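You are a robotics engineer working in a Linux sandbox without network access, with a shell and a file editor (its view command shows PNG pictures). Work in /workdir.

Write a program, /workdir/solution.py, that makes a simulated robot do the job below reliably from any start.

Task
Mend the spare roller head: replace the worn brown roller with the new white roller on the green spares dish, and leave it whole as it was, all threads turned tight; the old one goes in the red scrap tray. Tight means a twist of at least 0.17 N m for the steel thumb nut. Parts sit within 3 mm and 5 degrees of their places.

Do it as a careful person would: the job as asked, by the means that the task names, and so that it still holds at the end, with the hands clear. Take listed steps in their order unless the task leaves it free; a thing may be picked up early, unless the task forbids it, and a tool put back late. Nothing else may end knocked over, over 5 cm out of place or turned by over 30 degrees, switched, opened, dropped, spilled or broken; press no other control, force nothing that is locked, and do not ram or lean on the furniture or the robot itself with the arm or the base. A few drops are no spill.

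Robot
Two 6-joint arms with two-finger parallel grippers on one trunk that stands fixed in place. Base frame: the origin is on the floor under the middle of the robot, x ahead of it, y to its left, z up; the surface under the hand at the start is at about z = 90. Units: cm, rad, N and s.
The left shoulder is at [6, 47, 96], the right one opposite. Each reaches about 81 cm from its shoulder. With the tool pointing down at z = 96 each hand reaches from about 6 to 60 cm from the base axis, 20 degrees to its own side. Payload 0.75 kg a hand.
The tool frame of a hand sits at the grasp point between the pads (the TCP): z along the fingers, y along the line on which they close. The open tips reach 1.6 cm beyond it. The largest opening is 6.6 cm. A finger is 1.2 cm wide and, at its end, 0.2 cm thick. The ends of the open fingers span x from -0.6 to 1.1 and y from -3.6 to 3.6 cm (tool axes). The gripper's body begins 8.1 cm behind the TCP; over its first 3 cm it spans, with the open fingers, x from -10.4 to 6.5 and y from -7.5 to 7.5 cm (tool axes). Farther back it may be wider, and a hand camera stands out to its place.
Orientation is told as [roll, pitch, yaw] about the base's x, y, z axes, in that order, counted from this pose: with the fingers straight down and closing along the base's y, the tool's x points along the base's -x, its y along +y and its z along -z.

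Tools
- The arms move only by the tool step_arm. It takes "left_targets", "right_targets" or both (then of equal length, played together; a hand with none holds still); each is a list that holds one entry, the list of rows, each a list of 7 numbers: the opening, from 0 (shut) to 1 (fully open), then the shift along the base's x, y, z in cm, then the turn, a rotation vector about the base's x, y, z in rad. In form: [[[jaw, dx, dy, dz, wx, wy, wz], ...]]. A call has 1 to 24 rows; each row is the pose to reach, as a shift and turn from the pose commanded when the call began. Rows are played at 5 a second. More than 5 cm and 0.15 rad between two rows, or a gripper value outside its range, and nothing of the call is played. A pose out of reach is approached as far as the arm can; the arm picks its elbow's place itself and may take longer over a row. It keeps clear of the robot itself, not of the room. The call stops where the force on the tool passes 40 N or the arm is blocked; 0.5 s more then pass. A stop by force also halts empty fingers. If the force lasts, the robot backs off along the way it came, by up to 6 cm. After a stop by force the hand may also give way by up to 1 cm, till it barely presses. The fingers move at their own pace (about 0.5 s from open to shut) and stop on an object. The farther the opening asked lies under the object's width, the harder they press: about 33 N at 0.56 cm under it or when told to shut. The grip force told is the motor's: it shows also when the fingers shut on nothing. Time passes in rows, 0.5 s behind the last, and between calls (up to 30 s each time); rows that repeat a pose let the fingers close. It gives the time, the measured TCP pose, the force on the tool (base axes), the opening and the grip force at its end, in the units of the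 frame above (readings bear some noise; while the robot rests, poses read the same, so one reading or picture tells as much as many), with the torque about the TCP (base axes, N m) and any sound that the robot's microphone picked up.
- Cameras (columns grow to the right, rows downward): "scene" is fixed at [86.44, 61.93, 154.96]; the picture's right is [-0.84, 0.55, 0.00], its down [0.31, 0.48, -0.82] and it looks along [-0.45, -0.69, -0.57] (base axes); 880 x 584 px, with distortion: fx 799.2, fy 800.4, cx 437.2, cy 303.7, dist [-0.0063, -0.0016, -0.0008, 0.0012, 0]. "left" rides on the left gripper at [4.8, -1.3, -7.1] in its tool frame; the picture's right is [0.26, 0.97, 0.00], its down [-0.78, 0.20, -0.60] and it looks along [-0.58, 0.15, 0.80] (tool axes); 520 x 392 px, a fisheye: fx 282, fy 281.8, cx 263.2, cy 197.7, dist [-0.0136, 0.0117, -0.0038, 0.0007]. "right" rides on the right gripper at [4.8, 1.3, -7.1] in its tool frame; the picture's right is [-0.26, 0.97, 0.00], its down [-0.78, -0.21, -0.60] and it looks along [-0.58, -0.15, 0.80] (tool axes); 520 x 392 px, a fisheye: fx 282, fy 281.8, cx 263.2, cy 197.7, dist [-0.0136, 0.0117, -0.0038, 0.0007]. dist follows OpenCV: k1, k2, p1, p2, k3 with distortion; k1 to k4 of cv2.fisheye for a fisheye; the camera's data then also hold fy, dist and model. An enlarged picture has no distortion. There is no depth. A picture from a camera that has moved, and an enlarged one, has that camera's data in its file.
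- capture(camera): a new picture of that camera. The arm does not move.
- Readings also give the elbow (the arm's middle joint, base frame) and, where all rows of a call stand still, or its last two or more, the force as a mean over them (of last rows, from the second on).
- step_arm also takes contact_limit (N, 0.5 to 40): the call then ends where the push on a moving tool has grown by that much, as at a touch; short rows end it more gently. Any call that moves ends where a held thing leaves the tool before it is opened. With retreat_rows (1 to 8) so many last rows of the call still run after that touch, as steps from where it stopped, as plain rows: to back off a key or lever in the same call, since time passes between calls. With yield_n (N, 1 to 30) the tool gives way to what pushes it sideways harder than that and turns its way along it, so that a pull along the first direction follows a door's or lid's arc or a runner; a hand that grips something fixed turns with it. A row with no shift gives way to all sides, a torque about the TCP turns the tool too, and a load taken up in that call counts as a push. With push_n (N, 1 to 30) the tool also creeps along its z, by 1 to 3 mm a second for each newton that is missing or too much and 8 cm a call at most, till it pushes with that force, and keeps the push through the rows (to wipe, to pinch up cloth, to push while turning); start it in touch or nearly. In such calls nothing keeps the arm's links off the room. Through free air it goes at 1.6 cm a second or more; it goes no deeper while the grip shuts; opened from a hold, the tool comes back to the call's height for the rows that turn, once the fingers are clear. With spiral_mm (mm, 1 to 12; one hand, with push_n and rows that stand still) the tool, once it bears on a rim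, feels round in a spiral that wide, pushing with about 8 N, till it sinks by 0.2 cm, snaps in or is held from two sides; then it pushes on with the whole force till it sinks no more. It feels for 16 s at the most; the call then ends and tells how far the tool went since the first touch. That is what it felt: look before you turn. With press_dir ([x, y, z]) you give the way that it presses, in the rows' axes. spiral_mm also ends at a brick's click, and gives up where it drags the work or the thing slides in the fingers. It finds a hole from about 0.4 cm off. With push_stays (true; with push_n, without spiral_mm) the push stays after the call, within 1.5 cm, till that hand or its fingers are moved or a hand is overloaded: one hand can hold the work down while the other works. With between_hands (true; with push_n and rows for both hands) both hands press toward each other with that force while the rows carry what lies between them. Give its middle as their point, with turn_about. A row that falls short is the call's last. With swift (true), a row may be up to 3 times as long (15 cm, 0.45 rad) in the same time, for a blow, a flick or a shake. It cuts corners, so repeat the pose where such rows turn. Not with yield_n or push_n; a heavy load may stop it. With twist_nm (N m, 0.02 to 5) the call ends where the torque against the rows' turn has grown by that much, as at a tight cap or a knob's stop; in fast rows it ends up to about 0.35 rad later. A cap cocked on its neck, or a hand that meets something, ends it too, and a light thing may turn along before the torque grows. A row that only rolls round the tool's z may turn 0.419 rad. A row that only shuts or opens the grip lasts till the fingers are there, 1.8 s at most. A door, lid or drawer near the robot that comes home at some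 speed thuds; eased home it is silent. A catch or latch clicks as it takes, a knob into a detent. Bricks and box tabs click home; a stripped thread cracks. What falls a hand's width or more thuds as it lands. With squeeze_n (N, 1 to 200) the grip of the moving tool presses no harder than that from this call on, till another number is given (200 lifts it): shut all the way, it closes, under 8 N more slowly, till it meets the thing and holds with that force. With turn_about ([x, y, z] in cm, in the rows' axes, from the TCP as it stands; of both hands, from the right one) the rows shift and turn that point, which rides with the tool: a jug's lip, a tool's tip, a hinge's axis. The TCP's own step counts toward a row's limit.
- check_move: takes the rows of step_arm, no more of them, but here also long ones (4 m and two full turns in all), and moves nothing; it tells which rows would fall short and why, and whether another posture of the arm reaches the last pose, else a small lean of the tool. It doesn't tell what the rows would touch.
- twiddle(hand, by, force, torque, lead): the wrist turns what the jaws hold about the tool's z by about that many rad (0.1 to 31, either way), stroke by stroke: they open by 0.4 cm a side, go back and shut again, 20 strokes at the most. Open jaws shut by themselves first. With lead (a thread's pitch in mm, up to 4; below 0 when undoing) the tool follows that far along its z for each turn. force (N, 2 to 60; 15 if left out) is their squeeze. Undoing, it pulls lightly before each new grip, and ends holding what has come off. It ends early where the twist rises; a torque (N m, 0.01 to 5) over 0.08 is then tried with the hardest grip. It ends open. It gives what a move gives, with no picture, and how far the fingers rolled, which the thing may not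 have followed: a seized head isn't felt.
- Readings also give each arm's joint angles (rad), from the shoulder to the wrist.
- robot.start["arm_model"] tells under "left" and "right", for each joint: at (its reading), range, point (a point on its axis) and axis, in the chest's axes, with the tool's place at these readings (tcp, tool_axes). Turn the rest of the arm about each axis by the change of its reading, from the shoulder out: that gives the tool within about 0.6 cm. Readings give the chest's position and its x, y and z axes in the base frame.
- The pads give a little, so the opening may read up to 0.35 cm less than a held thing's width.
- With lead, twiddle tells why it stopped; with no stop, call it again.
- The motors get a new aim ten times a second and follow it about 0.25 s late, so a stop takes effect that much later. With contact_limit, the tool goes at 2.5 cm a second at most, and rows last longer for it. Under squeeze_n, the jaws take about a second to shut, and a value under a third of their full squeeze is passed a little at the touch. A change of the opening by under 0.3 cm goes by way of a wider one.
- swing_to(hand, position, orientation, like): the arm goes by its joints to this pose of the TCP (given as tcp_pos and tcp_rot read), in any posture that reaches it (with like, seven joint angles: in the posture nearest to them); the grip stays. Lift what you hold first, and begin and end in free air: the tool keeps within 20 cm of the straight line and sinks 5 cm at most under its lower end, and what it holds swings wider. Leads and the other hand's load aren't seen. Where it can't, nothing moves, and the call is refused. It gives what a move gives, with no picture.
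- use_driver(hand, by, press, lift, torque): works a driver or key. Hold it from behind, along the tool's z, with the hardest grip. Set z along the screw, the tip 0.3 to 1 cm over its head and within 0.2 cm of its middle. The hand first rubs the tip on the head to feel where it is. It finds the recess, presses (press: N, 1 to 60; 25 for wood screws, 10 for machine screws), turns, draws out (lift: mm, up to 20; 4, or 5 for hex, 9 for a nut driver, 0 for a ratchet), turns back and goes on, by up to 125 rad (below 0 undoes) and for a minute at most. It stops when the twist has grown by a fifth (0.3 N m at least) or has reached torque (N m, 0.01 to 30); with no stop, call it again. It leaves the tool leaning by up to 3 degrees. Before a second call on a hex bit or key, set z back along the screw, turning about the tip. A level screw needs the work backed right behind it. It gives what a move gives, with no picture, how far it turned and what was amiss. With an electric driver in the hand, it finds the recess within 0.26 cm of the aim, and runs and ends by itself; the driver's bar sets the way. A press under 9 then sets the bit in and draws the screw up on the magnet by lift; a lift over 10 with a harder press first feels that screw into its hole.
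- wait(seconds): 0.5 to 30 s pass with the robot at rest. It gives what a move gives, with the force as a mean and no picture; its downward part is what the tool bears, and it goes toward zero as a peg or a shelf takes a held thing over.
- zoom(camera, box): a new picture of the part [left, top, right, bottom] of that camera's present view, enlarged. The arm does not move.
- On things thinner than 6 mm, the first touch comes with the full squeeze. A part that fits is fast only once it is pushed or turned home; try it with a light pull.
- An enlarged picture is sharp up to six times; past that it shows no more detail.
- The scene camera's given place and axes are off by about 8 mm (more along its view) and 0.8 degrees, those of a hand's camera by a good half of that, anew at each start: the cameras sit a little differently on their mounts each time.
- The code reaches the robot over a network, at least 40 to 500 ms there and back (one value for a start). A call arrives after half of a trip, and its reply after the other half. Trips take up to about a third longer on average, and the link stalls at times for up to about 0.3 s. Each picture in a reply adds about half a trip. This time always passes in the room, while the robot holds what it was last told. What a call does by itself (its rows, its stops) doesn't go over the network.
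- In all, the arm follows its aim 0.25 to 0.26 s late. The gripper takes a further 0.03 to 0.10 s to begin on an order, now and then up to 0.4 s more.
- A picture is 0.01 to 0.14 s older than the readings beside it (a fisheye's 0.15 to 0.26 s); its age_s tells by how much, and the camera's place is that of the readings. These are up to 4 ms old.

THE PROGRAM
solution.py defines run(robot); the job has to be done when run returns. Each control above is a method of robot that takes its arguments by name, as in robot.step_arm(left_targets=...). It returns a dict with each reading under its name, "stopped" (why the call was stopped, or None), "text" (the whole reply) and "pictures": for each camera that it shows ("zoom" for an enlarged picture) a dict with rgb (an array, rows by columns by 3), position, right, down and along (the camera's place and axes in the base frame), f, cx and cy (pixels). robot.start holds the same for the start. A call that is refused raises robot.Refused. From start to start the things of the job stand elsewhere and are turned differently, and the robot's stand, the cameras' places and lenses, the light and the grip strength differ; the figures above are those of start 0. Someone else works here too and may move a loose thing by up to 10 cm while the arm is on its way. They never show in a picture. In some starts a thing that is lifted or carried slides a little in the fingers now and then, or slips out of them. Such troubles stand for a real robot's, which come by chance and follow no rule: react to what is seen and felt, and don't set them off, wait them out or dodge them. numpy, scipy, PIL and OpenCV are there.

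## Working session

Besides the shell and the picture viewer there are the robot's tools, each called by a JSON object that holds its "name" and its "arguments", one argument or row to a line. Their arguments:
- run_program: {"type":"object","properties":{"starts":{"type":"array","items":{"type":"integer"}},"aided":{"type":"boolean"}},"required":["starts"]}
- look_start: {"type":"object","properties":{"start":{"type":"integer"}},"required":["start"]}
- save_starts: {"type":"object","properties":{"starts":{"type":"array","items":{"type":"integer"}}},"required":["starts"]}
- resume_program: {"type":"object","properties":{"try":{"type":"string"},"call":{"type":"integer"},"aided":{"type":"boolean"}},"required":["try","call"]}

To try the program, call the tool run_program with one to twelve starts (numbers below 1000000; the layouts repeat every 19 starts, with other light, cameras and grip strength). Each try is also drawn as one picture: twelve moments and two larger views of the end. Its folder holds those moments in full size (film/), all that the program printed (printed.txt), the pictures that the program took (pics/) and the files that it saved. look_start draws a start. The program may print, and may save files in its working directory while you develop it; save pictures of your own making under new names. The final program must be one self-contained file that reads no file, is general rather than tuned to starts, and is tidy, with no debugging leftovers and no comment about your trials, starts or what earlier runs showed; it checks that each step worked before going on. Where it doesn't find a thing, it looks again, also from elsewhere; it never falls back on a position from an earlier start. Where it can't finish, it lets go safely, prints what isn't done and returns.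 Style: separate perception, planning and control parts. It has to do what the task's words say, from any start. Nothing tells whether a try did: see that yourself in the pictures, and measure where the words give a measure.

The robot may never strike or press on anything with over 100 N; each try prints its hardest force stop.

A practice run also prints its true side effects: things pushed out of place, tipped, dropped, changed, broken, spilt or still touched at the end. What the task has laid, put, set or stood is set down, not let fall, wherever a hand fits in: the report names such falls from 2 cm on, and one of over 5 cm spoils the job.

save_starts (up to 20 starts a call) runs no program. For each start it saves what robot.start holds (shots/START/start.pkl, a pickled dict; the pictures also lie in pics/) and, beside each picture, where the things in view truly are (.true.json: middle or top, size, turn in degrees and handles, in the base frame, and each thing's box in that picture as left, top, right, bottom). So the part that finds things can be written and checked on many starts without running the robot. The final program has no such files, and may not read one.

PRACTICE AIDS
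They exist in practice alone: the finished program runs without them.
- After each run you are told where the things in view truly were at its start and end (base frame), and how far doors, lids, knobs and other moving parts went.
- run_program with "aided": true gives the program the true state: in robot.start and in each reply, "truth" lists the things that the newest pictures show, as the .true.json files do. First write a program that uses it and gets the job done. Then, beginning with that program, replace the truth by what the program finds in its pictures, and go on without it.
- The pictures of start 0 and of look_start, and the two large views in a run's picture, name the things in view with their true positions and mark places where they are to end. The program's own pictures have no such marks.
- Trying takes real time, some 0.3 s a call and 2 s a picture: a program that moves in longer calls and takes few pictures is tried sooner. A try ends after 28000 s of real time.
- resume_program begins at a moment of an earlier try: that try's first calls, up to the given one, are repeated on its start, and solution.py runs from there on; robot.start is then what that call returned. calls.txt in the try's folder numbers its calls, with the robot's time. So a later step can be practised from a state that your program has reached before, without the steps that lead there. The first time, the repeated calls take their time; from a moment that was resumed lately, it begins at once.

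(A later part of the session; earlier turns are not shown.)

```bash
                       apply(inverse(scene.head), arm.tool[:3, 3]), self.hand_in_front())
        scene.head_lost = fit is None
        if fit is None:
            raise Setback("the roller head is not where it was")

        def follow():
            seen = arm.camera @ fit.place
            scene.head, scene.head_touched = upright(*seen[:2, 3], BENCH_Z, yaw_of(seen)), False

        error = pose_error(arm.camera @ fit.place, scene.head)
        say('   head sup %.2f %d' % (fit.support, fit.count), error[:3], np.degrees(error[3:]), scene.head_touched)
        moved = scene.head_touched or (arm.calibration.lessons > 2 and np.linalg.norm(error * (1, 1, 0, 0, 0, 15)) > 0.8)
        if moved:
            follow()
        tool = inverse(fit.place) @ arm.mount
        carry, doubt = adjoint(inverse(tool)), fit.covariance + moved * np.diag([4.0, 4.0, 0, 0, 0, 0.02])
        arm.calibration.learn(arm.joints, arm.reading, scene.head @ tool, carry @ doubt @ carry.T)
        if moved:
            follow()
        return fit.place

    def sight_seat(self, part):
        """Tell whether a part is on its pins or stud, and note how far above its seat."""
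        scene, head = self.scene, self.sight_head()
        seat, others = head @ part.seat, self.hand_in_front() + [(scene.head_solids(part), head, 0.0)]
        picture = self.arm.zoom(part.middle(seat), part.radius + 2.0, part.contrast)
        fit = fit_on_seat(picture, part, seat, others)
        say('   seat', part.name, 'sup %.2f' % fit.support, fit.count, as_vector(inverse(seat) @ fit.place))
        if fit.support < 0.4 or not self.has_its_colour(picture, part, fit.place, others):
            return False
        part.seated, part.lost, part.rise = True, False, max((inverse(seat) @ fit.place)[2, 3], 0.0)
        return True

    def sight_worn_roller(self):
        """Tell whether just one of the head's rollers is brown, and note which."""
        scene, head = self.scene, self.sight_head()
        picture = self.arm.zoom(apply(head, UP * PLATE_SEAT), 5.0)
        brown = [roller for roller in scene.rollers if is_brown(colour_of(
            picture, roller, head @ roller.seat, self.hand_in_front() + [(scene.head_solids(roller), head, 0.0)]))]
        if len(brown) == 1:
            scene.worn = brown[0]
            scene.worn.name, scene.new.seat = "worn roller", scene.worn.seat
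        return len(brown) == 1

    def has_its_colour(self, picture, part, place, others):
        colour = colour_of(picture, part, place, others)
        say('   colour', colour)
        return {self.scene.worn: is_brown, self.scene.new: is_white}.get(part, lambda _: True)(colour)

    def examine(self, part, place, doubt):
        """The fit of a part to an enlarged picture of a place, or None if it is not there."""
        arm, others = self.arm, self.all_in_front(part)
        back = inverse(arm.camera)
        picture = arm.zoom(part.middle(back @ place), part.radius + 1.5 + doubt, part.contrast)
        fit = fit_part(picture, part, back @ place, back[:3, 2], doubt, others)
        say('   part', part.name, 'sup %.2f' % fit.support, fit.count, 'tilt %.2f' % tilt_of(place), (arm.camera @ fit.place)[:3, 3], pose_error(arm.camera @ fit.place, place))
        return fit if fit.support > 0.45 and fit.count > 60 and self.has_its_colour(picture, part, fit.place, others) else None

    def note(self, part, fit):
        part.lost = fit is None
        if fit is not None:
            seen = self.arm.camera @ fit.place
            part.place = levelled(seen) if tilt_of(seen) < 0.1 else seen
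        return fit is not None

    def sight_part(self, part):
        return self.note(part, self.examine(part, part.place, 1.2))

    def spot_part(self, part, view):
        """Tell whether a part is anywhere in a view, and note where."""
        view.others, fits = self.all_in_front(part), []
        taken = self.scene.bodies(part)
        for place in likely_places(view, part):
            if room(part.middle(place), taken) > 0.3:
                fits.append(self.examine(part, place, 0.8))
                if fits[-1] and fits[-1].support > 0.7:
                    break
        return self.note(part, best_fit(filter(None, fits)) if any(fits) else None)

    def sight_load(self):
        arm, part = self.arm, self.arm.load
        picture = arm.zoom(part.middle(arm.mount @ arm.hold), part.radius + 1.5, part.contrast)
        fit = fit_load(picture, part, arm.hold, arm.mount, [(finger_shape(arm.opening), arm.mount, 0.08)])
        say('   load', part.name, 'sup %.2f' % fit.support, fit.count, as_vector(inverse(arm.mount @ arm.hold) @ fit.place), arm.opening)
        if fit.support < 0.3:
            raise Setback(f"the {part.name} does not sit well in the fingers")
        arm.hold = inverse(arm.mount) @ fit.place
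E
cat > m40_plan.py <<'E'


# ======================================================================================
# Planning: from where to look, which hand takes a part and how, and where it is put
# ======================================================================================

SAFE_Z = BENCH_Z + 13.2
EASY_ELBOW, NUT_ELBOW, LEAST_ELBOW = 0.62, 0.42, 0.35
MOST_LEAN = 0.8
BENCH_MIDDLE = np.array([40.0, 8.0, BENCH_Z])


def bearing(arm, point):
    """The direction from an arm's shoulder to a point."""
    x, y = (point - arm.kinematics.shoulder)[:2]
    return np.arctan2(y, x)


def outward(arm, point):
    return turn(UP * bearing(arm, point))[:, 0]


def roll_of(arm, tool):
    """How far the wrist is rolled at a pose of the tool."""
    return wrap(np.arctan2(-tool[0, 1], tool[1, 1]) - bearing(arm, tool[:3, 3]))


def lean_for(arm, points, elbow=EASY_ELBOW, beyond=0.0):
    """How far the fingers must point outward, to be `beyond` short of some points with the elbow so bent."""
    length, reach = arm.kinematics.hand_length + beyond, arm.kinematics.span * np.cos(elbow / 2)
    offset = points - arm.shoulder
    distance = np.linalg.norm(offset, axis=-1)
    share = (distance ** 2 + length ** 2 - reach ** 2) / (2 * length * distance)
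    return np.maximum(np.arcsin(offset[..., 2] / distance) + np.arcsin(share.clip(-1, 1)), 0)


def leaning(arm, tool, lean):
    """A pose of the tool tipped about its origin, the fingers away from the shoulder."""
    return shifted(tool, np.r_[0, 0, 0, lean * np.cross(outward(arm, tool[:3, 3]), UP)])


def lean_lacking(arm, tool, elbow):
    needed = lean_for(arm, tool[:3, 3], elbow)
    wrist = apply(tool, -UP * arm.kinematics.hand_length)
    if np.linalg.norm(wrist - arm.shoulder) < arm.kinematics.span * np.cos(elbow / 2):
        return 0.0
    return max(needed - np.arctan2(tool[:3, 2] @ outward(arm, tool[:3, 3]), -tool[2, 2]), 0.0)


def within_reach(arm, tool, elbow=NUT_ELBOW):
    return leaning(arm, tool, lean_lacking(arm, tool, elbow))


def overhead(arm, tool):
    """The pose above a pose at which the hand and its load clear all things."""
    return within_reach(arm, raised(tool, max(SAFE_Z - tool[2, 3], 0)), 0.5)


def hand_pose(arm, point, lean=0.0, tool_point=(0, 0, 0), yaw=None):
    """The fingers down with `tool_point` at `point`; without a yaw, the wrist is not rolled."""
    yaw = bearing(arm, point) if yaw is None else yaw
    return leaning(arm, pose(point, turn(UP * yaw) @ TOOL_DOWN), lean) @ inverse(pose(tool_point))


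def viewpoint(arm, point, distance, ahead=0.0, yaw=None):
    """A pose of the tool from which its camera sees a point, `distance` along the fingers and `ahead` of them."""
    lean = lean_for(arm, point - ahead * outward(arm, point), beyond=distance)
    return overhead(arm, hand_pose(arm, point, min(lean, MOST_LEAN), (-ahead, 0, distance), yaw))


def lookouts(arm, middle):
    """Poses from which the bench is seen, first around a point and then farther along."""
    offsets = ((0, 0), (0, 15), (10, 10), (10, -10), (0, -15), (-4, -28), (8, -28), (8, 30), (-4, 30), (-9, 0))
    points = [np.array([middle[0] + x, middle[1] + y, BENCH_Z]) for x, y in offsets]
    return [viewpoint(arm, point, 22, yaw=0.3 * bearing(arm, point)) for point in points
            if lean_for(arm, point, beyond=22) < MOST_LEAN and np.linalg.norm((point - arm.shoulder)[:2]) > 24]


def rest_pose(arm):
    return pose((26, 0.7 * arm.kinematics.shoulder[1], BENCH_Z + 25), TOOL_DOWN)


def backdrops(arm, view):
    """Poses at which the camera sees the fingers against bare bench."""
    score = share_near(view.bare, 7) - lean_for(arm, CELLS)
    return [viewpoint(arm, point, 13, ahead=7) for point in peaks(score, 0.2, 7, 4)]


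def cheapest(options, quick_cost, slow_cost):
    """The least sum of two costs, and its option; the slow cost is worked out only while it can matter."""
    best = np.inf, None
    for cost, option in sorted(((quick_cost(option), option) for option in options), key=lambda item: item[0]):
        if cost >= best[0]:
            break
        best = min(best, (cost + slow_cost(option), option), key=lambda item: item[0])
    return best


def strain(arm, tool, elbow):
    """A cost for a pose of the tool: a stretched arm, a leaning hand, a wrist rolled or bent far."""
    lean, roll = np.arccos(-tool[2, 2].clip(-1, 1)), abs(roll_of(arm, tool))
    inward = -tool[:3, 2] @ outward(arm, tool[:3, 3])
    excess = lean_lacking(arm, tool, elbow) + max(inward - 0.25, 0) + max(roll - 2.5, 0) + max(lean - 0.9, 0)
    return 30 * excess + lean + 0.15 * roll


def crowding(tool, opening, bodies):
    """A cost for a pose of the tool at which the hand comes close to the bench or to some bodies."""
    outline = hand_outline(opening)
    points, wanted = apply(tool, outline), np.minimum(0.9 - 0.25 * outline[:, 2], 1.4)
    space = np.minimum(room(points, bodies), points[:, 2] - BENCH_Z + 0.3)
    return 2 * max((wanted - space).max(), 0) + 20 * max(-space.min(), 0)


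class Goal:
    """A place that a part is to reach, a cost for it, and how far above it the hand must still be steady."""

    def __init__(self, place, cost=0.0, rise=1.0):
        self.place, self.cost, self.rise = place, cost, rise


def elbow_for(part):
    return NUT_ELBOW if isinstance(part, Nut) else EASY_ELBOW


def opening_for(width):
    return min(width + 1.8, FULL_OPENING)


def seat_goals(scene, part):
    """The part on its seat: turned as it was, or else as its symmetry allows."""
    step = part.turn_period or np.pi / 12
    return [Goal(scene.head @ part.seat @ upright(0, 0, 0, yaw), 2.0 * bool(part.turn_period and yaw),
                 part.entry_z + 0.3 - part.seat_z) for yaw in np.arange(0, 2 * np.pi - 0.01, step)]


def rest_goals(arm, part, point, tilts=(0,)):
    """The part put down at a point, as upright as may be; if it lies, then with its top towards the arm."""
    goals = []
    for tilt in {*tilts, *np.negative(tilts)}:
        for stance in turned(part.stance(tilt), 2 * np.pi, np.pi / 12):
            away = max(stance[:3, 2] @ outward(arm, point), 0)
            goals.append(Goal(pose(point) @ stance, 3 * abs(tilt) + away))
    return goals


def plan_release(arm, bodies, part, hold, opening, goals):
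    """The cost of the best goal for a part that is held so, and that goal."""
    back = inverse(hold)
    return cheapest(goals, lambda goal: goal.cost + strain(arm, raised(goal.place @ back, goal.rise), elbow_for(part)),
                    lambda goal: crowding(goal.place @ back, opening, bodies))


def grip_of(part, place):
    return part.top_grip if tilt_of(place) < 0.4 else part.side_grip


def plan_grasp(arm, scene, part, goals):
    """The pose in the tool's frame at which to hold a part, so that it can be taken and brought to a goal."""
    place, bodies = scene.place_of(part), scene.bodies(part)
    (height, width), axis = grip_of(part, place), place[:3, 2]
    yaws, leans = np.arange(24) * np.pi / 12, np.arange(0, MOST_LEAN, 0.04)
    if isinstance(part, Cover):
        yaws = yaw_of(place) + np.array([-0.5, 0.5]) * np.pi
    elif np.hypot(*axis[:2]) > 0.39:
        yaws = np.arctan2(axis[1], axis[0]) + np.array([0, np.pi])
    if tilt_of(place) > 0.4:
        leans = np.linspace(-MOST_LEAN, MOST_LEAN, 9)
    point = apply(place, UP * height)
    tools = [pose(point, turn(UP * yaw) @ turn((0, -lean, 0)) @ TOOL_DOWN) @ pose(-PAD) for yaw in yaws for lean in leans]
    rise = part.entry_z + 0.5 - part.seat_z if part.seated else 1.0

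    def cost_here(tool):
        askew = np.arccos(np.clip(-tool[:3, 2] @ axis, -1, 1)) if tilt_of(place) > 0.4 else 0
        return strain(arm, raised(tool, rise), elbow_for(part)) + 4 * askew

    def cost_further(tool):
        there = plan_release(arm, bodies, part, inverse(tool) @ place, opening_for(width), goals)[0] if goals else 0
        return crowding(tool, opening_for(width), bodies) + there

    cost, tool = cheapest(tools, cost_here, cost_further)
    say('   grasp', part.name, arm.side, 'cost %.2f roll %.2f lean %.2f crowd %.2f' % (cost, roll_of(arm, tool), np.arccos(-tool[2, 2]), crowding(tool, opening_for(width), bodies)))
    if crowding(tool, opening_for(width), bodies) > 8 or strain(arm, tool, LEAST_ELBOW) > 4:
        raise Setback(f"the hand cannot get at the {part.name}")
    return inverse(tool) @ place


def spot_costs(scene, part):
    """For each cell, a cost for putting a part down there: it wants bare bench and room on all sides."""
    covered = 1 - share_near(scene.bare, part.radius + 1.5)
    space = room(CELLS + UP * 0.5, scene.bodies(part)) - part.radius
    return 20 * covered + np.maximum(3.5 - space, 0) ** 2 + 2 * (1 - share_near(scene.bare, part.radius + 6))


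def best_spot(costs):
    say('   spot cost %.2f' % costs.min(), CELLS[np.unravel_index(costs.argmin(), costs.shape)])
    if costs.min() > 12:
        raise Setback("there is no free place on the bench")
    return CELLS[np.unravel_index(costs.argmin(), costs.shape)]


def parking_spot(arm, scene, part, near):
    stretch = lean_for(arm, CELLS + UP * 3, 0.9) + np.maximum(32 - distance_to(arm.shoulder), 0) / 20
    return best_spot(spot_costs(scene, part) + 0.06 * distance_to(near) + 6 * stretch)


def effort(arm, *points):
    """How hard it is for an arm to work at some points; one that has not worked yet counts a little more."""
    return max(lean_for(arm, point + UP * 2) for point in points) + 0.15 * (not arm.calibration.lessons)


def plan_carry(arms, scene, part, goal):
    """The arm that brings a part to a point; and, if it cannot well fetch it, the spot where the other leaves it."""
    start = part.middle(scene.place_of(part))
    direct = min(arms, key=lambda arm: effort(arm, start, goal))
    first, second = (min(arms, key=lambda arm: effort(arm, point)) for point in (start, goal))
    if first is not second and effort(direct, start, goal) > 0.5:
        leans = np.maximum(lean_for(first, CELLS + UP * 3), lean_for(second, CELLS + UP * 3))
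        costs = spot_costs(scene, part) + 10 * leans
        if costs.min() < 10 * effort(direct, start, goal):
            return second, best_spot(costs)
    return direct, None
E
cat > m60_hand.py <<'E'


# ======================================================================================
# Control: one hand's work with the parts
# ======================================================================================

NUT_PITCH, THREAD_LENGTH = 0.1, 0.6
WRIST_RANGE = 2.8
STROKE_RISE = NUT_PITCH * WRIST_RANGE / np.pi
LIGHT_SQUEEZE = 14
SEATING_TWIST, TIGHTENING_TWIST = 0.12, 0.27


class Hand:
    def __init__(self, link, side, scene):
        self.arm, self.scene = Arm(link, side), scene
        self.eye = Eye(self.arm, scene)
        self.resting = False

    # ---- moving and looking ----

    def go(self, target):
        """Up, across and down."""
        arm, self.resting = self.arm, False
        if not arm.aim_known:
            if arm.tool[2, 3] < SAFE_Z:
                arm.travel(overhead(arm, arm.tool), pace=1.5, free=False)
            arm.swing(arm.aim)
        error, route = pose_error(target, arm.tool), [target]
        if np.linalg.norm(error[:2]) > 1.5 or np.linalg.norm(error[3:]) > 0.5:
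            if target[2, 3] < SAFE_Z - 0.3:
                route.insert(0, overhead(arm, target))
            if abs(roll_of(arm, target) - arm.joints[5]) > 2.8:
                route.insert(0, overhead(arm, hand_pose(arm, (arm.tool + target)[:3, 3] / 2)))
            if arm.tool[2, 3] < SAFE_Z - 0.5:
                route.insert(0, overhead(arm, arm.tool))
        arm.travel(*route)
        self.check_load()

    def check_load(self):
        arm = self.arm
        if arm.load and arm.opening < 0.8:
            raise Setback(f"the {arm.load.name} slipped out of the fingers")

    def rest(self):
        arm = self.arm
        if not self.resting:
            if arm.tool[2, 3] < SAFE_Z + 5:
                self.go(within_reach(arm, raised(arm.tool, SAFE_Z + 6 - arm.tool[2, 3])))
            arm.swing(rest_pose(arm))
            self.resting = True

    def look_from(self, target):
        if not self.arm.load:
            self.arm.jaw = FULL_OPENING
        self.go(target)

    def look_at_head(self, yaw=0.0):
        """Go where the camera sees the whole head."""
        middle = apply(self.scene.head, UP * BLOCK_TOP)
        self.look_from(viewpoint(self.arm, middle, 13, 3.5, 0.6 * bearing(self.arm, middle) + yaw))

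    def calibrate(self):
        """Find out how the camera sits on the hand, and then how the arm's readings err."""
        arm, fits = self.arm, []
        side = self.scene.head[:3, 3] * (1, 0, 1) + (2, 0.55 * arm.shoulder[1], 0)
        self.look_from(viewpoint(arm, side, 22, yaw=0.0))
        for target in backdrops(arm, self.eye.view()):
            self.look_from(target)
            fits.append(self.eye.sight_fingers())
            say('mount', arm.side, fits[-1].support, as_vector(inverse(arm.mount) @ fits[-1].place))
            if fits[-1].support > 0.92:
                break
        if not fits or best_fit(fits).support < 0.75:
            raise Setback(f"the {arm.side} camera does not make out the fingers")
        arm.mount = best_fit(fits).place
        for yaw in (0.4, 0.0):
            self.look_at_head(yaw)
            self.eye.sight_head()

    # ---- taking and putting ----

    def take(self, part, goals=()):
        """Pick a part up, in a way that suits one of some goals."""
        arm, scene = self.arm, self.scene
        hold, width = plan_grasp(arm, scene, part, goals), grip_of(part, scene.place_of(part))[1]
        arm.jaw, above = opening_for(width), part.height + 0.8
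        for _ in range(3):
            expected = scene.place_of(part) @ inverse(hold)
            self.go(within_reach(arm, raised(expected, above)))
            if part.seated:
                self.eye.sight_head()
            elif not self.eye.sight_part(part):
                raise Setback(f"the {part.name} is not where it was")
            target = scene.place_of(part) @ inverse(hold)
            if np.linalg.norm((target - expected)[:3, 3]) < 0.7:
                break
        arm.settle(within_reach(arm, raised(target, above - 0.4), LEAST_ELBOW), across=0.3, height=0.8, tries=2)
        scene.head_touched |= part.seated
        arm.travel(target, pace=1.0)
        arm.settle(target, across=0.15)
        arm.shut()
        say('   gripped', part.name, arm.opening, arm.value('grasp_force'))
        if abs(arm.opening - width + 0.1) > 0.3:
            part.lost = True
            raise Setback(f"the fingers missed the {part.name}")
        if not self.lift(part):
            raise Setback(f"the {part.name} does not lift")

    def lift(self, part):
        """Raise the gripped part clear of its pins or stud; if it is held back, let go and tell so."""
        arm, start, place = self.arm, self.arm.tool, self.scene.place_of(part)
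        rise, was_seated = BENCH_Z + part.entry_z + 0.8 - place[2, 3] if part.seated else 1.0, part.seated
        arm.load, arm.hold, part.seated, part.place = part, inverse(start) @ place, False, None
        if isinstance(part, Cover):
            arm.hold[1, 3] = 0
        while arm.tool[2, 3] - start[2, 3] < rise - 0.4:
            before = arm.tool[2, 3]
            step = min(before - start[2, 3] + 1.4, rise + 0.3)
            arm.travel(within_reach(arm, raised(start, step), LEAST_ELBOW), pace=0.5, free=False)
            say('   lifted', (arm.tool - start)[:3, 3], 'of %.2f' % rise, arm.value('contact_force'), arm.opening)
            self.check_load()
            if arm.tool[2, 3] < min(before + 0.3, start[2, 3] + rise - 0.4):
                arm.travel(start, pace=0.5, free=False)
                arm.load, part.seated, part.place = None, was_seated, place
                arm.release(opening_for(arm.opening))
                return False
        part.rise = 0.0
        self.eye.sight_load()
        return True

    def load_place(self):
        return self.arm.tool @ self.arm.hold

    def choose(self, goals):
        """The place, of some goals, that suits the way the load is held."""
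        arm = self.arm
        cost, goal = plan_release(arm, self.scene.bodies(arm.load), arm.load, arm.hold, opening_for(arm.opening), goals)
        say('   release cost %.2f roll %.2f tilt %.2f' % (cost, roll_of(arm, goal.place @ inverse(arm.hold)), tilt_of(goal.place)))
        return goal.place

    def tool_for(self, place, height=0.0):
        """The tool's pose that holds the load at some height above a place."""
        return within_reach(self.arm, raised(place, height) @ inverse(self.arm.hold), LEAST_ELBOW)

    def bear_down(self):
        """Lower the load until it stands on something."""
        for _ in range(7):
            went = self.arm.press(self.arm.hold[:3, 3], 0.6)
            say('   went %.2f' % went)
            self.check_load()
            if went < 0.2:
                return
        raise Setback(f"nothing bears the {self.arm.load.name}")

    def let_go(self):
        arm, part, seen = self.arm, self.arm.load, self.load_place()
        arm.load, part.place = None, levelled(seen) if tilt_of(seen) < 0.3 else seen
        arm.release(min(arm.opening + 1.3, FULL_OPENING))
        arm.travel(within_reach(arm, raised(arm.tool, part.height + 1.0)), pace=1.0)

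    def set_down(self, point):
        arm, part = self.arm, self.arm.load
        place = self.choose(rest_goals(arm, part, point, part.tilts))
        self.go(self.tool_for(place, 3.0))
        self.eye.sight_load()
        arm.travel(self.tool_for(place, 0.3), pace=0.8)
        self.bear_down()
        say('   down', pose_error(self.load_place(), place))
        if self.load_place()[2, 3] > place[2, 3] + 0.7:
            self.scene.bare &= distance_to(point) > 2
            raise Setback(f"something is under the {part.name}")
        self.let_go()

    def park(self):
        """Put the load down on a free place of the bench nearby."""
        arm, scene, near = self.arm, self.scene, self.arm.tool[:3, 3]
        spot = parking_spot(arm, scene, arm.load, near)
        self.go(overhead(arm, hand_pose(arm, spot)))
        self.eye.view()
        self.set_down(parking_spot(arm, scene, arm.load, near))

    def slip_on(self):
        """Find the pins or studs with the load's holes."""
        arm, scene, part = self.arm, self.scene, self.arm.load
        on_head = inverse(scene.head) @ raised(self.choose(seat_goals(scene, part)), part.entry_z - part.seat_z)
        for attempt in range(6):
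            if attempt % 2 == 0:
                self.go(self.tool_for(scene.head @ on_head, 1.2))
                self.eye.sight_head()
                self.eye.sight_load()
            entry, point = scene.head @ on_head, arm.hold[:3, 3]
            scene.head_touched = True
            arm.settle(self.tool_for(entry, 0.3), point, across=0.08, height=0.15, yaw=0.008)
            say('   hover', as_vector(inverse(entry) @ self.load_place()))
            arm.feel_around(point, entry[:3, 3] - UP * 0.4, 0.3 + 0.04 * attempt)
            say('   felt ', as_vector(inverse(entry) @ self.load_place()))
            self.check_load()
            if self.load_place()[2, 3] < entry[2, 3] - 0.2:
                return
            arm.steer(arm.fine_change(UP * 0.4, point), free=False)
        raise Setback(f"the {part.name} does not go on")

    def gap(self):
        return self.load_place()[2, 3] - BENCH_Z - self.arm.load.seat_z

    def fit_on(self):
        """Put the load on its pins or studs, and all the way down."""
        arm, part = self.arm, self.arm.load
        self.slip_on()
        for _ in range(5):
            point, gap = arm.hold[:3, 3], self.gap()
            say('   gap %.2f' % gap, arm.value('contact_force'))
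            if gap < 0.15:
                break
            arm.travel(raised(arm.tool, -min(gap, 1.0)), pace=0.4, free=False)
            if self.gap() > max(gap - 0.4, 0.15):
                arm.feel_around(point, apply(arm.tool, point) - UP * 0.5, 0.35)
        self.bear_down()
        self.eye.sight_load()
        say('   gap %.2f' % self.gap())
        if self.gap() > 0.3:
            raise Setback(f"the {part.name} does not go all the way down")
        self.let_go()
        part.seated = True

    # ---- thumb nuts ----

    def nut_pose(self, nut, higher=0.0):
        """The tool on a nut's axis, leaning no more than the arm needs."""
        seat = (self.scene.head @ nut.seat)[:3, 3]
        lean = lean_for(self.arm, seat + UP * (nut.entry_z - nut.seat_z + nut.top_grip[0] + PAD[2]), NUT_ELBOW)
        return hand_pose(self.arm, seat + UP * (nut.rise + nut.top_grip[0] + 0.5 * lean + higher), lean, PAD)

    def look_at_nut(self, nut):
        self.arm.jaw = opening_for(nut.top_grip[1])
        self.go(within_reach(self.arm, self.nut_pose(nut, 2.3)))
        if not self.eye.sight_seat(nut):
            nut.seated, nut.lost, nut.place = False, True, self.scene.head @ nut.seat
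            raise Setback("a thumb nut is not on its stud")

    def reach_for_nut(self, nut, higher=0.0):
        self.look_at_nut(nut)
        self.arm.settle(within_reach(self.arm, self.nut_pose(nut, 1.9), LEAST_ELBOW), across=0.3, height=0.8, tries=2)
        self.scene.head_touched = True
        self.arm.travel(self.nut_pose(nut, higher), pace=1.0)
        self.arm.settle(self.nut_pose(nut, higher), across=0.15)

    def as_rolled(self, target):
        """A pose turned about the pads' middle to where the wrist is rolled now."""
        return target @ pose(PAD) @ upright(0, 0, 0, yaw_of(inverse(target) @ self.arm.tool)) @ pose(-PAD)

    def wind_back(self, nut, wrist):
        """Open, and roll the wrist to an angle while the tool comes back onto the nut's axis."""
        arm, target = self.arm, self.nut_pose(nut)
        rest, command = arm.aim_for(np.zeros(6)), arm.command_for(arm.correction(self.as_rolled(target), PAD))
        aims = [rest, rest, rest, arm.reading_at(command), *arm.rolled(command, wrist - arm.joints[5])]
        arm.move(aims, [arm.jaw] + [4.4] * (len(aims) - 1))
        arm.settle(self.as_rolled(target), across=0.2, height=0.22, yaw=1.0, tries=3)

    def stroke(self, nut, angle, bias, squeeze, twist=None, step=ROLL_STEP):
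        """Grip a nut and roll the wrist, pulling up by `bias`; tell whether the twist rose to the one given."""
        arm = self.arm
        command = arm.command_for(np.zeros(6)) + arm.fine_change(UP * bias)
        arm.move([arm.aim, arm.reading_at(command)], [0.0, 0.0], squeeze_n=squeeze)
        if abs(arm.opening - nut.top_grip[1]) > 0.4:
            raise Setback("the fingers missed a thumb nut")
        before, limit = arm.joints[5], {"twist_nm": twist} if twist else {}
        say('   grip', pose_error(arm.tool @ pose(PAD), self.nut_pose(nut) @ pose(PAD))[:3], arm.opening, arm.value('torque'))
        stopped = arm.send(arm.rolled(command, angle, step), **limit)
        say('   stroke %.2f' % (arm.joints[5] - before), pose_error(arm.tool @ pose(PAD), self.nut_pose(nut) @ pose(PAD))[:3], arm.opening, arm.value('contact_force'), arm.value('torque'), stopped and stopped[:100])
        nut.rise = np.clip(nut.rise + NUT_PITCH * (arm.joints[5] - before) / (2 * np.pi), 0, THREAD_LENGTH)
        if stopped and not (twist and "torque" in stopped):
            raise Setback(f"the {arm.side} arm was {stopped}")
        return bool(stopped)

    def unscrew(self, nut):
        """Undo a nut until it lifts off its stud."""
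        arm = self.arm
        self.reach_for_nut(nut)
        for count in range(12):
            self.wind_back(nut, -WRIST_RANGE)
            if count == 0:
                self.stroke(nut, 0.6, 0.0, FULL_SQUEEZE)
            self.stroke(nut, WRIST_RANGE - arm.joints[5], 0.1 if nut.rise < 0.35 else -0.2, LIGHT_SQUEEZE)
            if nut.rise >= THREAD_LENGTH:
                self.wind_back(nut, 0.0)
                arm.shut()
                if self.lift(nut):
                    return
        raise Setback("a thumb nut does not come off")

    def start_thread(self):
        """Put the nut in the fingers on its stud and give it its first turn."""
        arm, nut = self.arm, self.arm.load
        self.slip_on()
        arm.press(arm.hold[:3, 3], 0.4)
        say('   on stud %.2f' % self.gap())
        arm.load, nut.seated, nut.rise = None, True, THREAD_LENGTH
        self.stroke(nut, -WRIST_RANGE - arm.joints[5], -0.6, LIGHT_SQUEEZE)
        self.wind_back(nut, 0.0)

    def run_down(self, nut):
        """Turn a nut until it resists; tell whether it does."""
        self.reach_for_nut(nut)
        for _ in range(int(nut.rise / STROKE_RISE) + 4):
            self.wind_back(nut, WRIST_RANGE)
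            if self.stroke(nut, -2 * WRIST_RANGE, -0.2, LIGHT_SQUEEZE, SEATING_TWIST):
                self.arm.release(opening_for(nut.top_grip[1]))
                return True
        self.wind_back(nut, 0.0)
        return False

    def tighten(self, nut):
        """Turn a seated nut with the hardest grip; tell whether the twist rose far enough."""
        self.reach_for_nut(nut, 0.05)
        tight = self.stroke(nut, -1.0, 0.0, FULL_SQUEEZE, TIGHTENING_TWIST, 0.08)
        self.arm.release(opening_for(nut.top_grip[1]))
        return tight
E
cat > m70_job.py <<'E'


# ======================================================================================
# Control: the job. Each step goes on from what is known, so it can be repeated after a setback.
# ======================================================================================

TRIES = 6
SEAT_TOLERANCE = 0.2


class Job:
    def __init__(self, robot):
        link, self.scene = Link(robot), Scene()
        self.hands = [Hand(link, side, self.scene) for side in ("left", "right")]
        self.arms = [hand.arm for hand in self.hands]

    def steps(self):
        scene = self.scene
        yield "find the head, the new roller and the scrap tray", self.survey
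        for part in (*scene.nuts, scene.cover, scene.plate):
            yield f"take the {part.name} off", partial(self.take_off, part)
        yield "put the worn roller in the scrap tray", self.scrap
        for part in (scene.new, scene.plate, scene.cover):
            yield f"put the {part.name} on", partial(self.put_on, part)
        for nut in reversed(scene.nuts):
            yield "screw the thumb nut on tight", partial(self.fasten, nut)
        yield "check that the worn roller is in the scrap tray", self.check_scrap

    def work(self):
        """Do the steps in turn; return what is left undone."""
        steps = list(self.steps())
        for index, (task, step) in enumerate(steps):
            say('STEP', index, task)
            trouble = self.persist(step)
            if trouble:
                return [f"{task} ({trouble})"] + [task for task, _ in steps[index + 1:]]
        return []

    def persist(self, step):
        """Try a step several times; return the last setback if it never works."""
        for _ in range(TRIES):
            try:
                self.recover()
                return step()
            except Setback as setback:
                say('SETBACK', setback)
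                trouble = setback
        return trouble

    def recover(self):
        """Get both hands empty and open, and find the head again if it has gone."""
        for hand in self.hands:
            arm = hand.arm
            if arm.load and arm.opening < 0.8:
                arm.load.lost, arm.load.place, arm.load = True, hand.load_place(), None
            if not arm.load and arm.jaw == 0:
                arm.release(min(arm.opening + 1.8, FULL_OPENING))
        if self.scene.head_lost and self.scene.head is not None:
            self.find_head()
        for hand in self.hands:
            if hand.arm.load:
                hand.park()

    def finish(self):
        self.persist(lambda: None)
        for hand in self.hands:
            try:
                hand.rest()
            except Setback as setback:
                print(f"The {hand.arm.side} hand could not go back: {setback}")

    # ---- choosing a hand ----

    def clear_way_for(self, arm):
        for hand in self.hands:
            if hand.arm is not arm:
                hand.rest()
        return self.hands[self.arms.index(arm)]

    def hand_of(self, arm):
        """An arm's hand, ready to work, with the other one out of its way."""
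        hand = self.clear_way_for(arm)
        if not arm.calibration.lessons:
            hand.calibrate()
        return hand

    def hand_for(self, point):
        """The hand that works best at a point; the one at work is preferred."""
        return self.hand_of(min(self.hands, key=lambda hand: effort(hand.arm, point) + 0.15 * hand.resting).arm)

    # ---- finding things ----

    def find_head(self):
        scene = self.scene
        middle = BENCH_MIDDLE if scene.head is None else scene.head[:3, 3]
        hand = self.clear_way_for(min(self.hands, key=lambda hand: hand.resting).arm)
        for target in lookouts(hand.arm, middle):
            hand.look_from(target)
            if hand.eye.spot_head():
                scene.head_lost = False
                if hand.arm.calibration.lessons:
                    hand.look_at_head()
                    hand.eye.sight_head()
                return
        raise Setback("the roller head is nowhere to be seen")

    def survey(self):
        scene = self.scene
        if scene.head is None:
            self.find_head()
        hand = self.hand_for(scene.head[:3, 3])
        for count, target in enumerate(lookouts(hand.arm, scene.head[:3, 3])):
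            hand.look_from(target)
            view = hand.eye.view()
            if scene.tray is None:
                scene.tray = find_tray(view)
            if scene.new.lost:
                hand.eye.spot_part(scene.new, view)
            if count >= 4 and scene.tray is not None and not scene.new.lost:
                return
        raise Setback("the new roller or the scrap tray is nowhere to be seen")

    def find_tray(self, hand):
        scene = self.scene
        for target in lookouts(hand.arm, scene.tray[:3, 3]):
            hand.look_from(target)
            tray = find_tray(hand.eye.view())
            if tray is not None:
                scene.tray = tray
                return
        raise Setback("the scrap tray is nowhere to be seen")

    def locate(self, part):
        """Look for a part that has been moved or has fallen: on the head, then on the bench around."""
        scene = self.scene
        if not part.lost:
            return
        last, part.seated = scene.place_of(part)[:3, 3], False
        part.place = pose(last)
        hand = self.hand_for(last)
        if np.linalg.norm((last - scene.head[:3, 3])[:2]) < 9:
            hand.look_at_head()
            if hand.eye.sight_seat(part):
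                return
        for target in lookouts(hand.arm, last):
            hand.look_from(target)
            if hand.eye.spot_part(part, hand.eye.view(part.contrast)):
                return
        raise Setback(f"the {part.name} is nowhere to be seen")

    # ---- moving parts ----

    def stand_up(self, part):
        """Make sure that a part is known and upright; one that has toppled is turned up a quarter turn at a time."""
        for _ in range(5):
            self.locate(part)
            if tilt_of(self.scene.place_of(part)) < 0.4:
                return
            hand = self.hand_for(part.place[:3, 3])
            hand.take(part)
            hand.set_down(parking_spot(hand.arm, self.scene, part, hand.arm.tool[:3, 3]))
            part.lost = True
        raise Setback(f"the {part.name} does not stand up")

    def fetch(self, part, point, goals_for):
        """Get a part into the hand that can best bring it to a point; return that hand."""
        arm, spot = plan_carry(self.arms, self.scene, part, point)
        if spot is not None:
            helper = self.hand_of(next(other for other in self.arms if other is not arm))
            helper.take(part, rest_goals(helper.arm, part, spot))
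            helper.set_down(spot)
        hand = self.hand_of(arm)
        hand.take(part, goals_for(arm))
        return hand

    def take_off(self, part):
        self.locate(part)
        if part.seated:
            hand = self.hand_for(self.scene.place_of(part)[:3, 3])
            if isinstance(part, Nut):
                hand.unscrew(part)
            else:
                hand.take(part)
            hand.park()

    def pick_out_worn_roller(self):
        hand = self.hand_for(self.scene.head[:3, 3])
        for yaw in (0.0, 0.7, -0.7):
            hand.look_at_head(yaw)
            if hand.eye.sight_worn_roller():
                return
        raise Setback("no brown roller is to be seen in the head")

    def scrap(self):
        scene = self.scene
        if scene.worn is None:
            self.pick_out_worn_roller()
        worn = scene.worn
        self.locate(worn)
        if not scene.in_tray(worn):
            floor = apply(scene.tray, UP * TRAY_FLOOR)
            hand = self.fetch(worn, floor, lambda arm: rest_goals(arm, worn, floor, worn.tilts))
            self.find_tray(hand)
            hand.set_down(apply(scene.tray, UP * TRAY_FLOOR))

    def check_scrap(self):
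        scene = self.scene
        hand = self.hand_for(scene.tray[:3, 3])
        self.find_tray(hand)
        hand.eye.sight_part(scene.worn)
        self.scrap()

    def put_on(self, part):
        scene = self.scene
        self.stand_up(part)
        if not part.seated or part.rise > SEAT_TOLERANCE:
            hand = self.fetch(part, (scene.head @ part.seat)[:3, 3] + UP * 2, lambda _: seat_goals(scene, part))
            hand.fit_on()
            if not hand.eye.sight_seat(part) or part.rise > SEAT_TOLERANCE:
                part.lost = True
                raise Setback(f"the {part.name} does not sit in its place")

    def fasten(self, nut):
        scene = self.scene
        seat = (scene.head @ nut.seat)[:3, 3]
        self.stand_up(nut)
        if not nut.seated:
            self.fetch(nut, seat, lambda _: seat_goals(scene, nut)).start_thread()
        hand = self.hand_for(seat)
        resists = hand.run_down(nut)
        hand.look_at_nut(nut)
        if nut.rise > SEAT_TOLERANCE:
            self.take_off(nut)
            raise Setback("a thumb nut has stuck on its stud" if resists else "a thumb nut has not caught its thread")
        if not any(hand.tighten(nut) for _ in range(3)):
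            raise Setback("a thumb nut does not get tight")


def run(robot):
    job = Job(robot)
    undone = job.work()
    job.finish()
    print("Not done: " + "; ".join(undone) if undone else "The roller head is mended.")
E
sed -i '1s/^/from functools import partial\n\n/' m10_geometry.py
cat > x_common.py <<'E'


# ---- dev only ----
import pickle,time,traceback
LOG=open('log.txt','w'); np.set_printoptions(precision=3,suppress=True,linewidth=200)
T0=time.time(); LINK=[None]; TRUE={}
def say(*a):
    l=LINK[0]
    if a[0] in('STEP','SETBACK') and l:
        a=(*a,'| call',l.n,'t %.0f real %.0f'%(l.readings['time_s'],time.time()-T0)); tr()
    print(*a,file=LOG,flush=True)
def extra(r): return [l for l in r['text'].split('\n') if not l.startswith(('left','right','chest','time'))]
_call=Link.call; Link.n=0
def _counted(self,name,**a):
    LINK[0]=self
    r=_call(self,name,**a); self.n+=1
    if r.get('truth'): TRUE['now']=(self.n,[t for t in r['truth'] if 'centre' in t and any(k in t['name'] for k in('roller','nut','cover','plate','tray'))])
    if 'sound' in r.get('text','') or 'heard' in r.get('text',''): say('   SOUND',self.n,[l[:150] for l in extra(r) if 'sound' in l or 'heard' in l])
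    if r.get('stopped'): say('   STOP',self.n,r['stopped'][:150])
    return r
Link.call=_counted
def tr():
    if TRUE: say('   truth#%d'%TRUE['now'][0],' '.join('%s%s/%d/%d'%(t['name'].split()[-1] if 'brown' not in t['name'] else 'brown',tuple(t['centre']),t['yaw'],t['tilt']) for t in TRUE['now'][1]).replace(', ',','))
class _P(pickle.Pickler):
    def persistent_id(self,o):
        if callable(o) and getattr(o,'__module__',0)==__name__ and globals().get(getattr(o,'__name__',''),0) is o: return 'C'+o.__name__
        if o is ROBOT[0]: return 'R'
class _U(pickle.Unpickler):
    def persistent_load(self,p): return ROBOT[0] if p=='R' else globals()[p[1:]]
ROBOT=[None]
def checkpoint(job,name):
    link=job.arms[0].link; ROBOT[0]=link.robot; r=link.readings
    link.readings={k:v for k,v in r.items() if k not in('pictures','truth')}
    with open('ck_%s.pkl'%name,'wb') as f: _P(f).dump(job)
def restore(robot,path):
    ROBOT[0]=robot
    job=_U(open('/workdir/runs/'+path,'rb')).load(); job.arms[0].link.readings=robot.start; LINK[0]=job.arms[0].link
    return job
RESUME=None; LAST=99; DEADLINE=1500
def run(robot):
    job,first=(restore(robot,RESUME),int(RESUME.split('_')[-1][:-4])) if RESUME else (Job(robot),0)
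    LINK[0]=job.arms[0].link
    try:
        for i,(task,step) in list(enumerate(job.steps()))[first:LAST]:
            say('STEP',i,task); checkpoint(job,i)
            trouble=job.persist(step)
            if trouble: say('GAVE UP',trouble); print('gave up',i,trouble); break
        say('STEP','end'); job.finish()
    except BaseException: say(traceback.format_exc()); print('crash')
E
cat > x_short.py <<'E'
LAST=2; TRIES=2
E
sed -i 's/^for f in sorted/def say(*a): pass\nfor f in sorted/' dbg.py
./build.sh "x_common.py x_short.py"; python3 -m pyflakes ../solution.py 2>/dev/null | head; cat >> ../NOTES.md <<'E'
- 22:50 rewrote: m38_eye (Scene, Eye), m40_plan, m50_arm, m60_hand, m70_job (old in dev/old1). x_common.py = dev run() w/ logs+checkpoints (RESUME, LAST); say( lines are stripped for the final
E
```

```text
built
```

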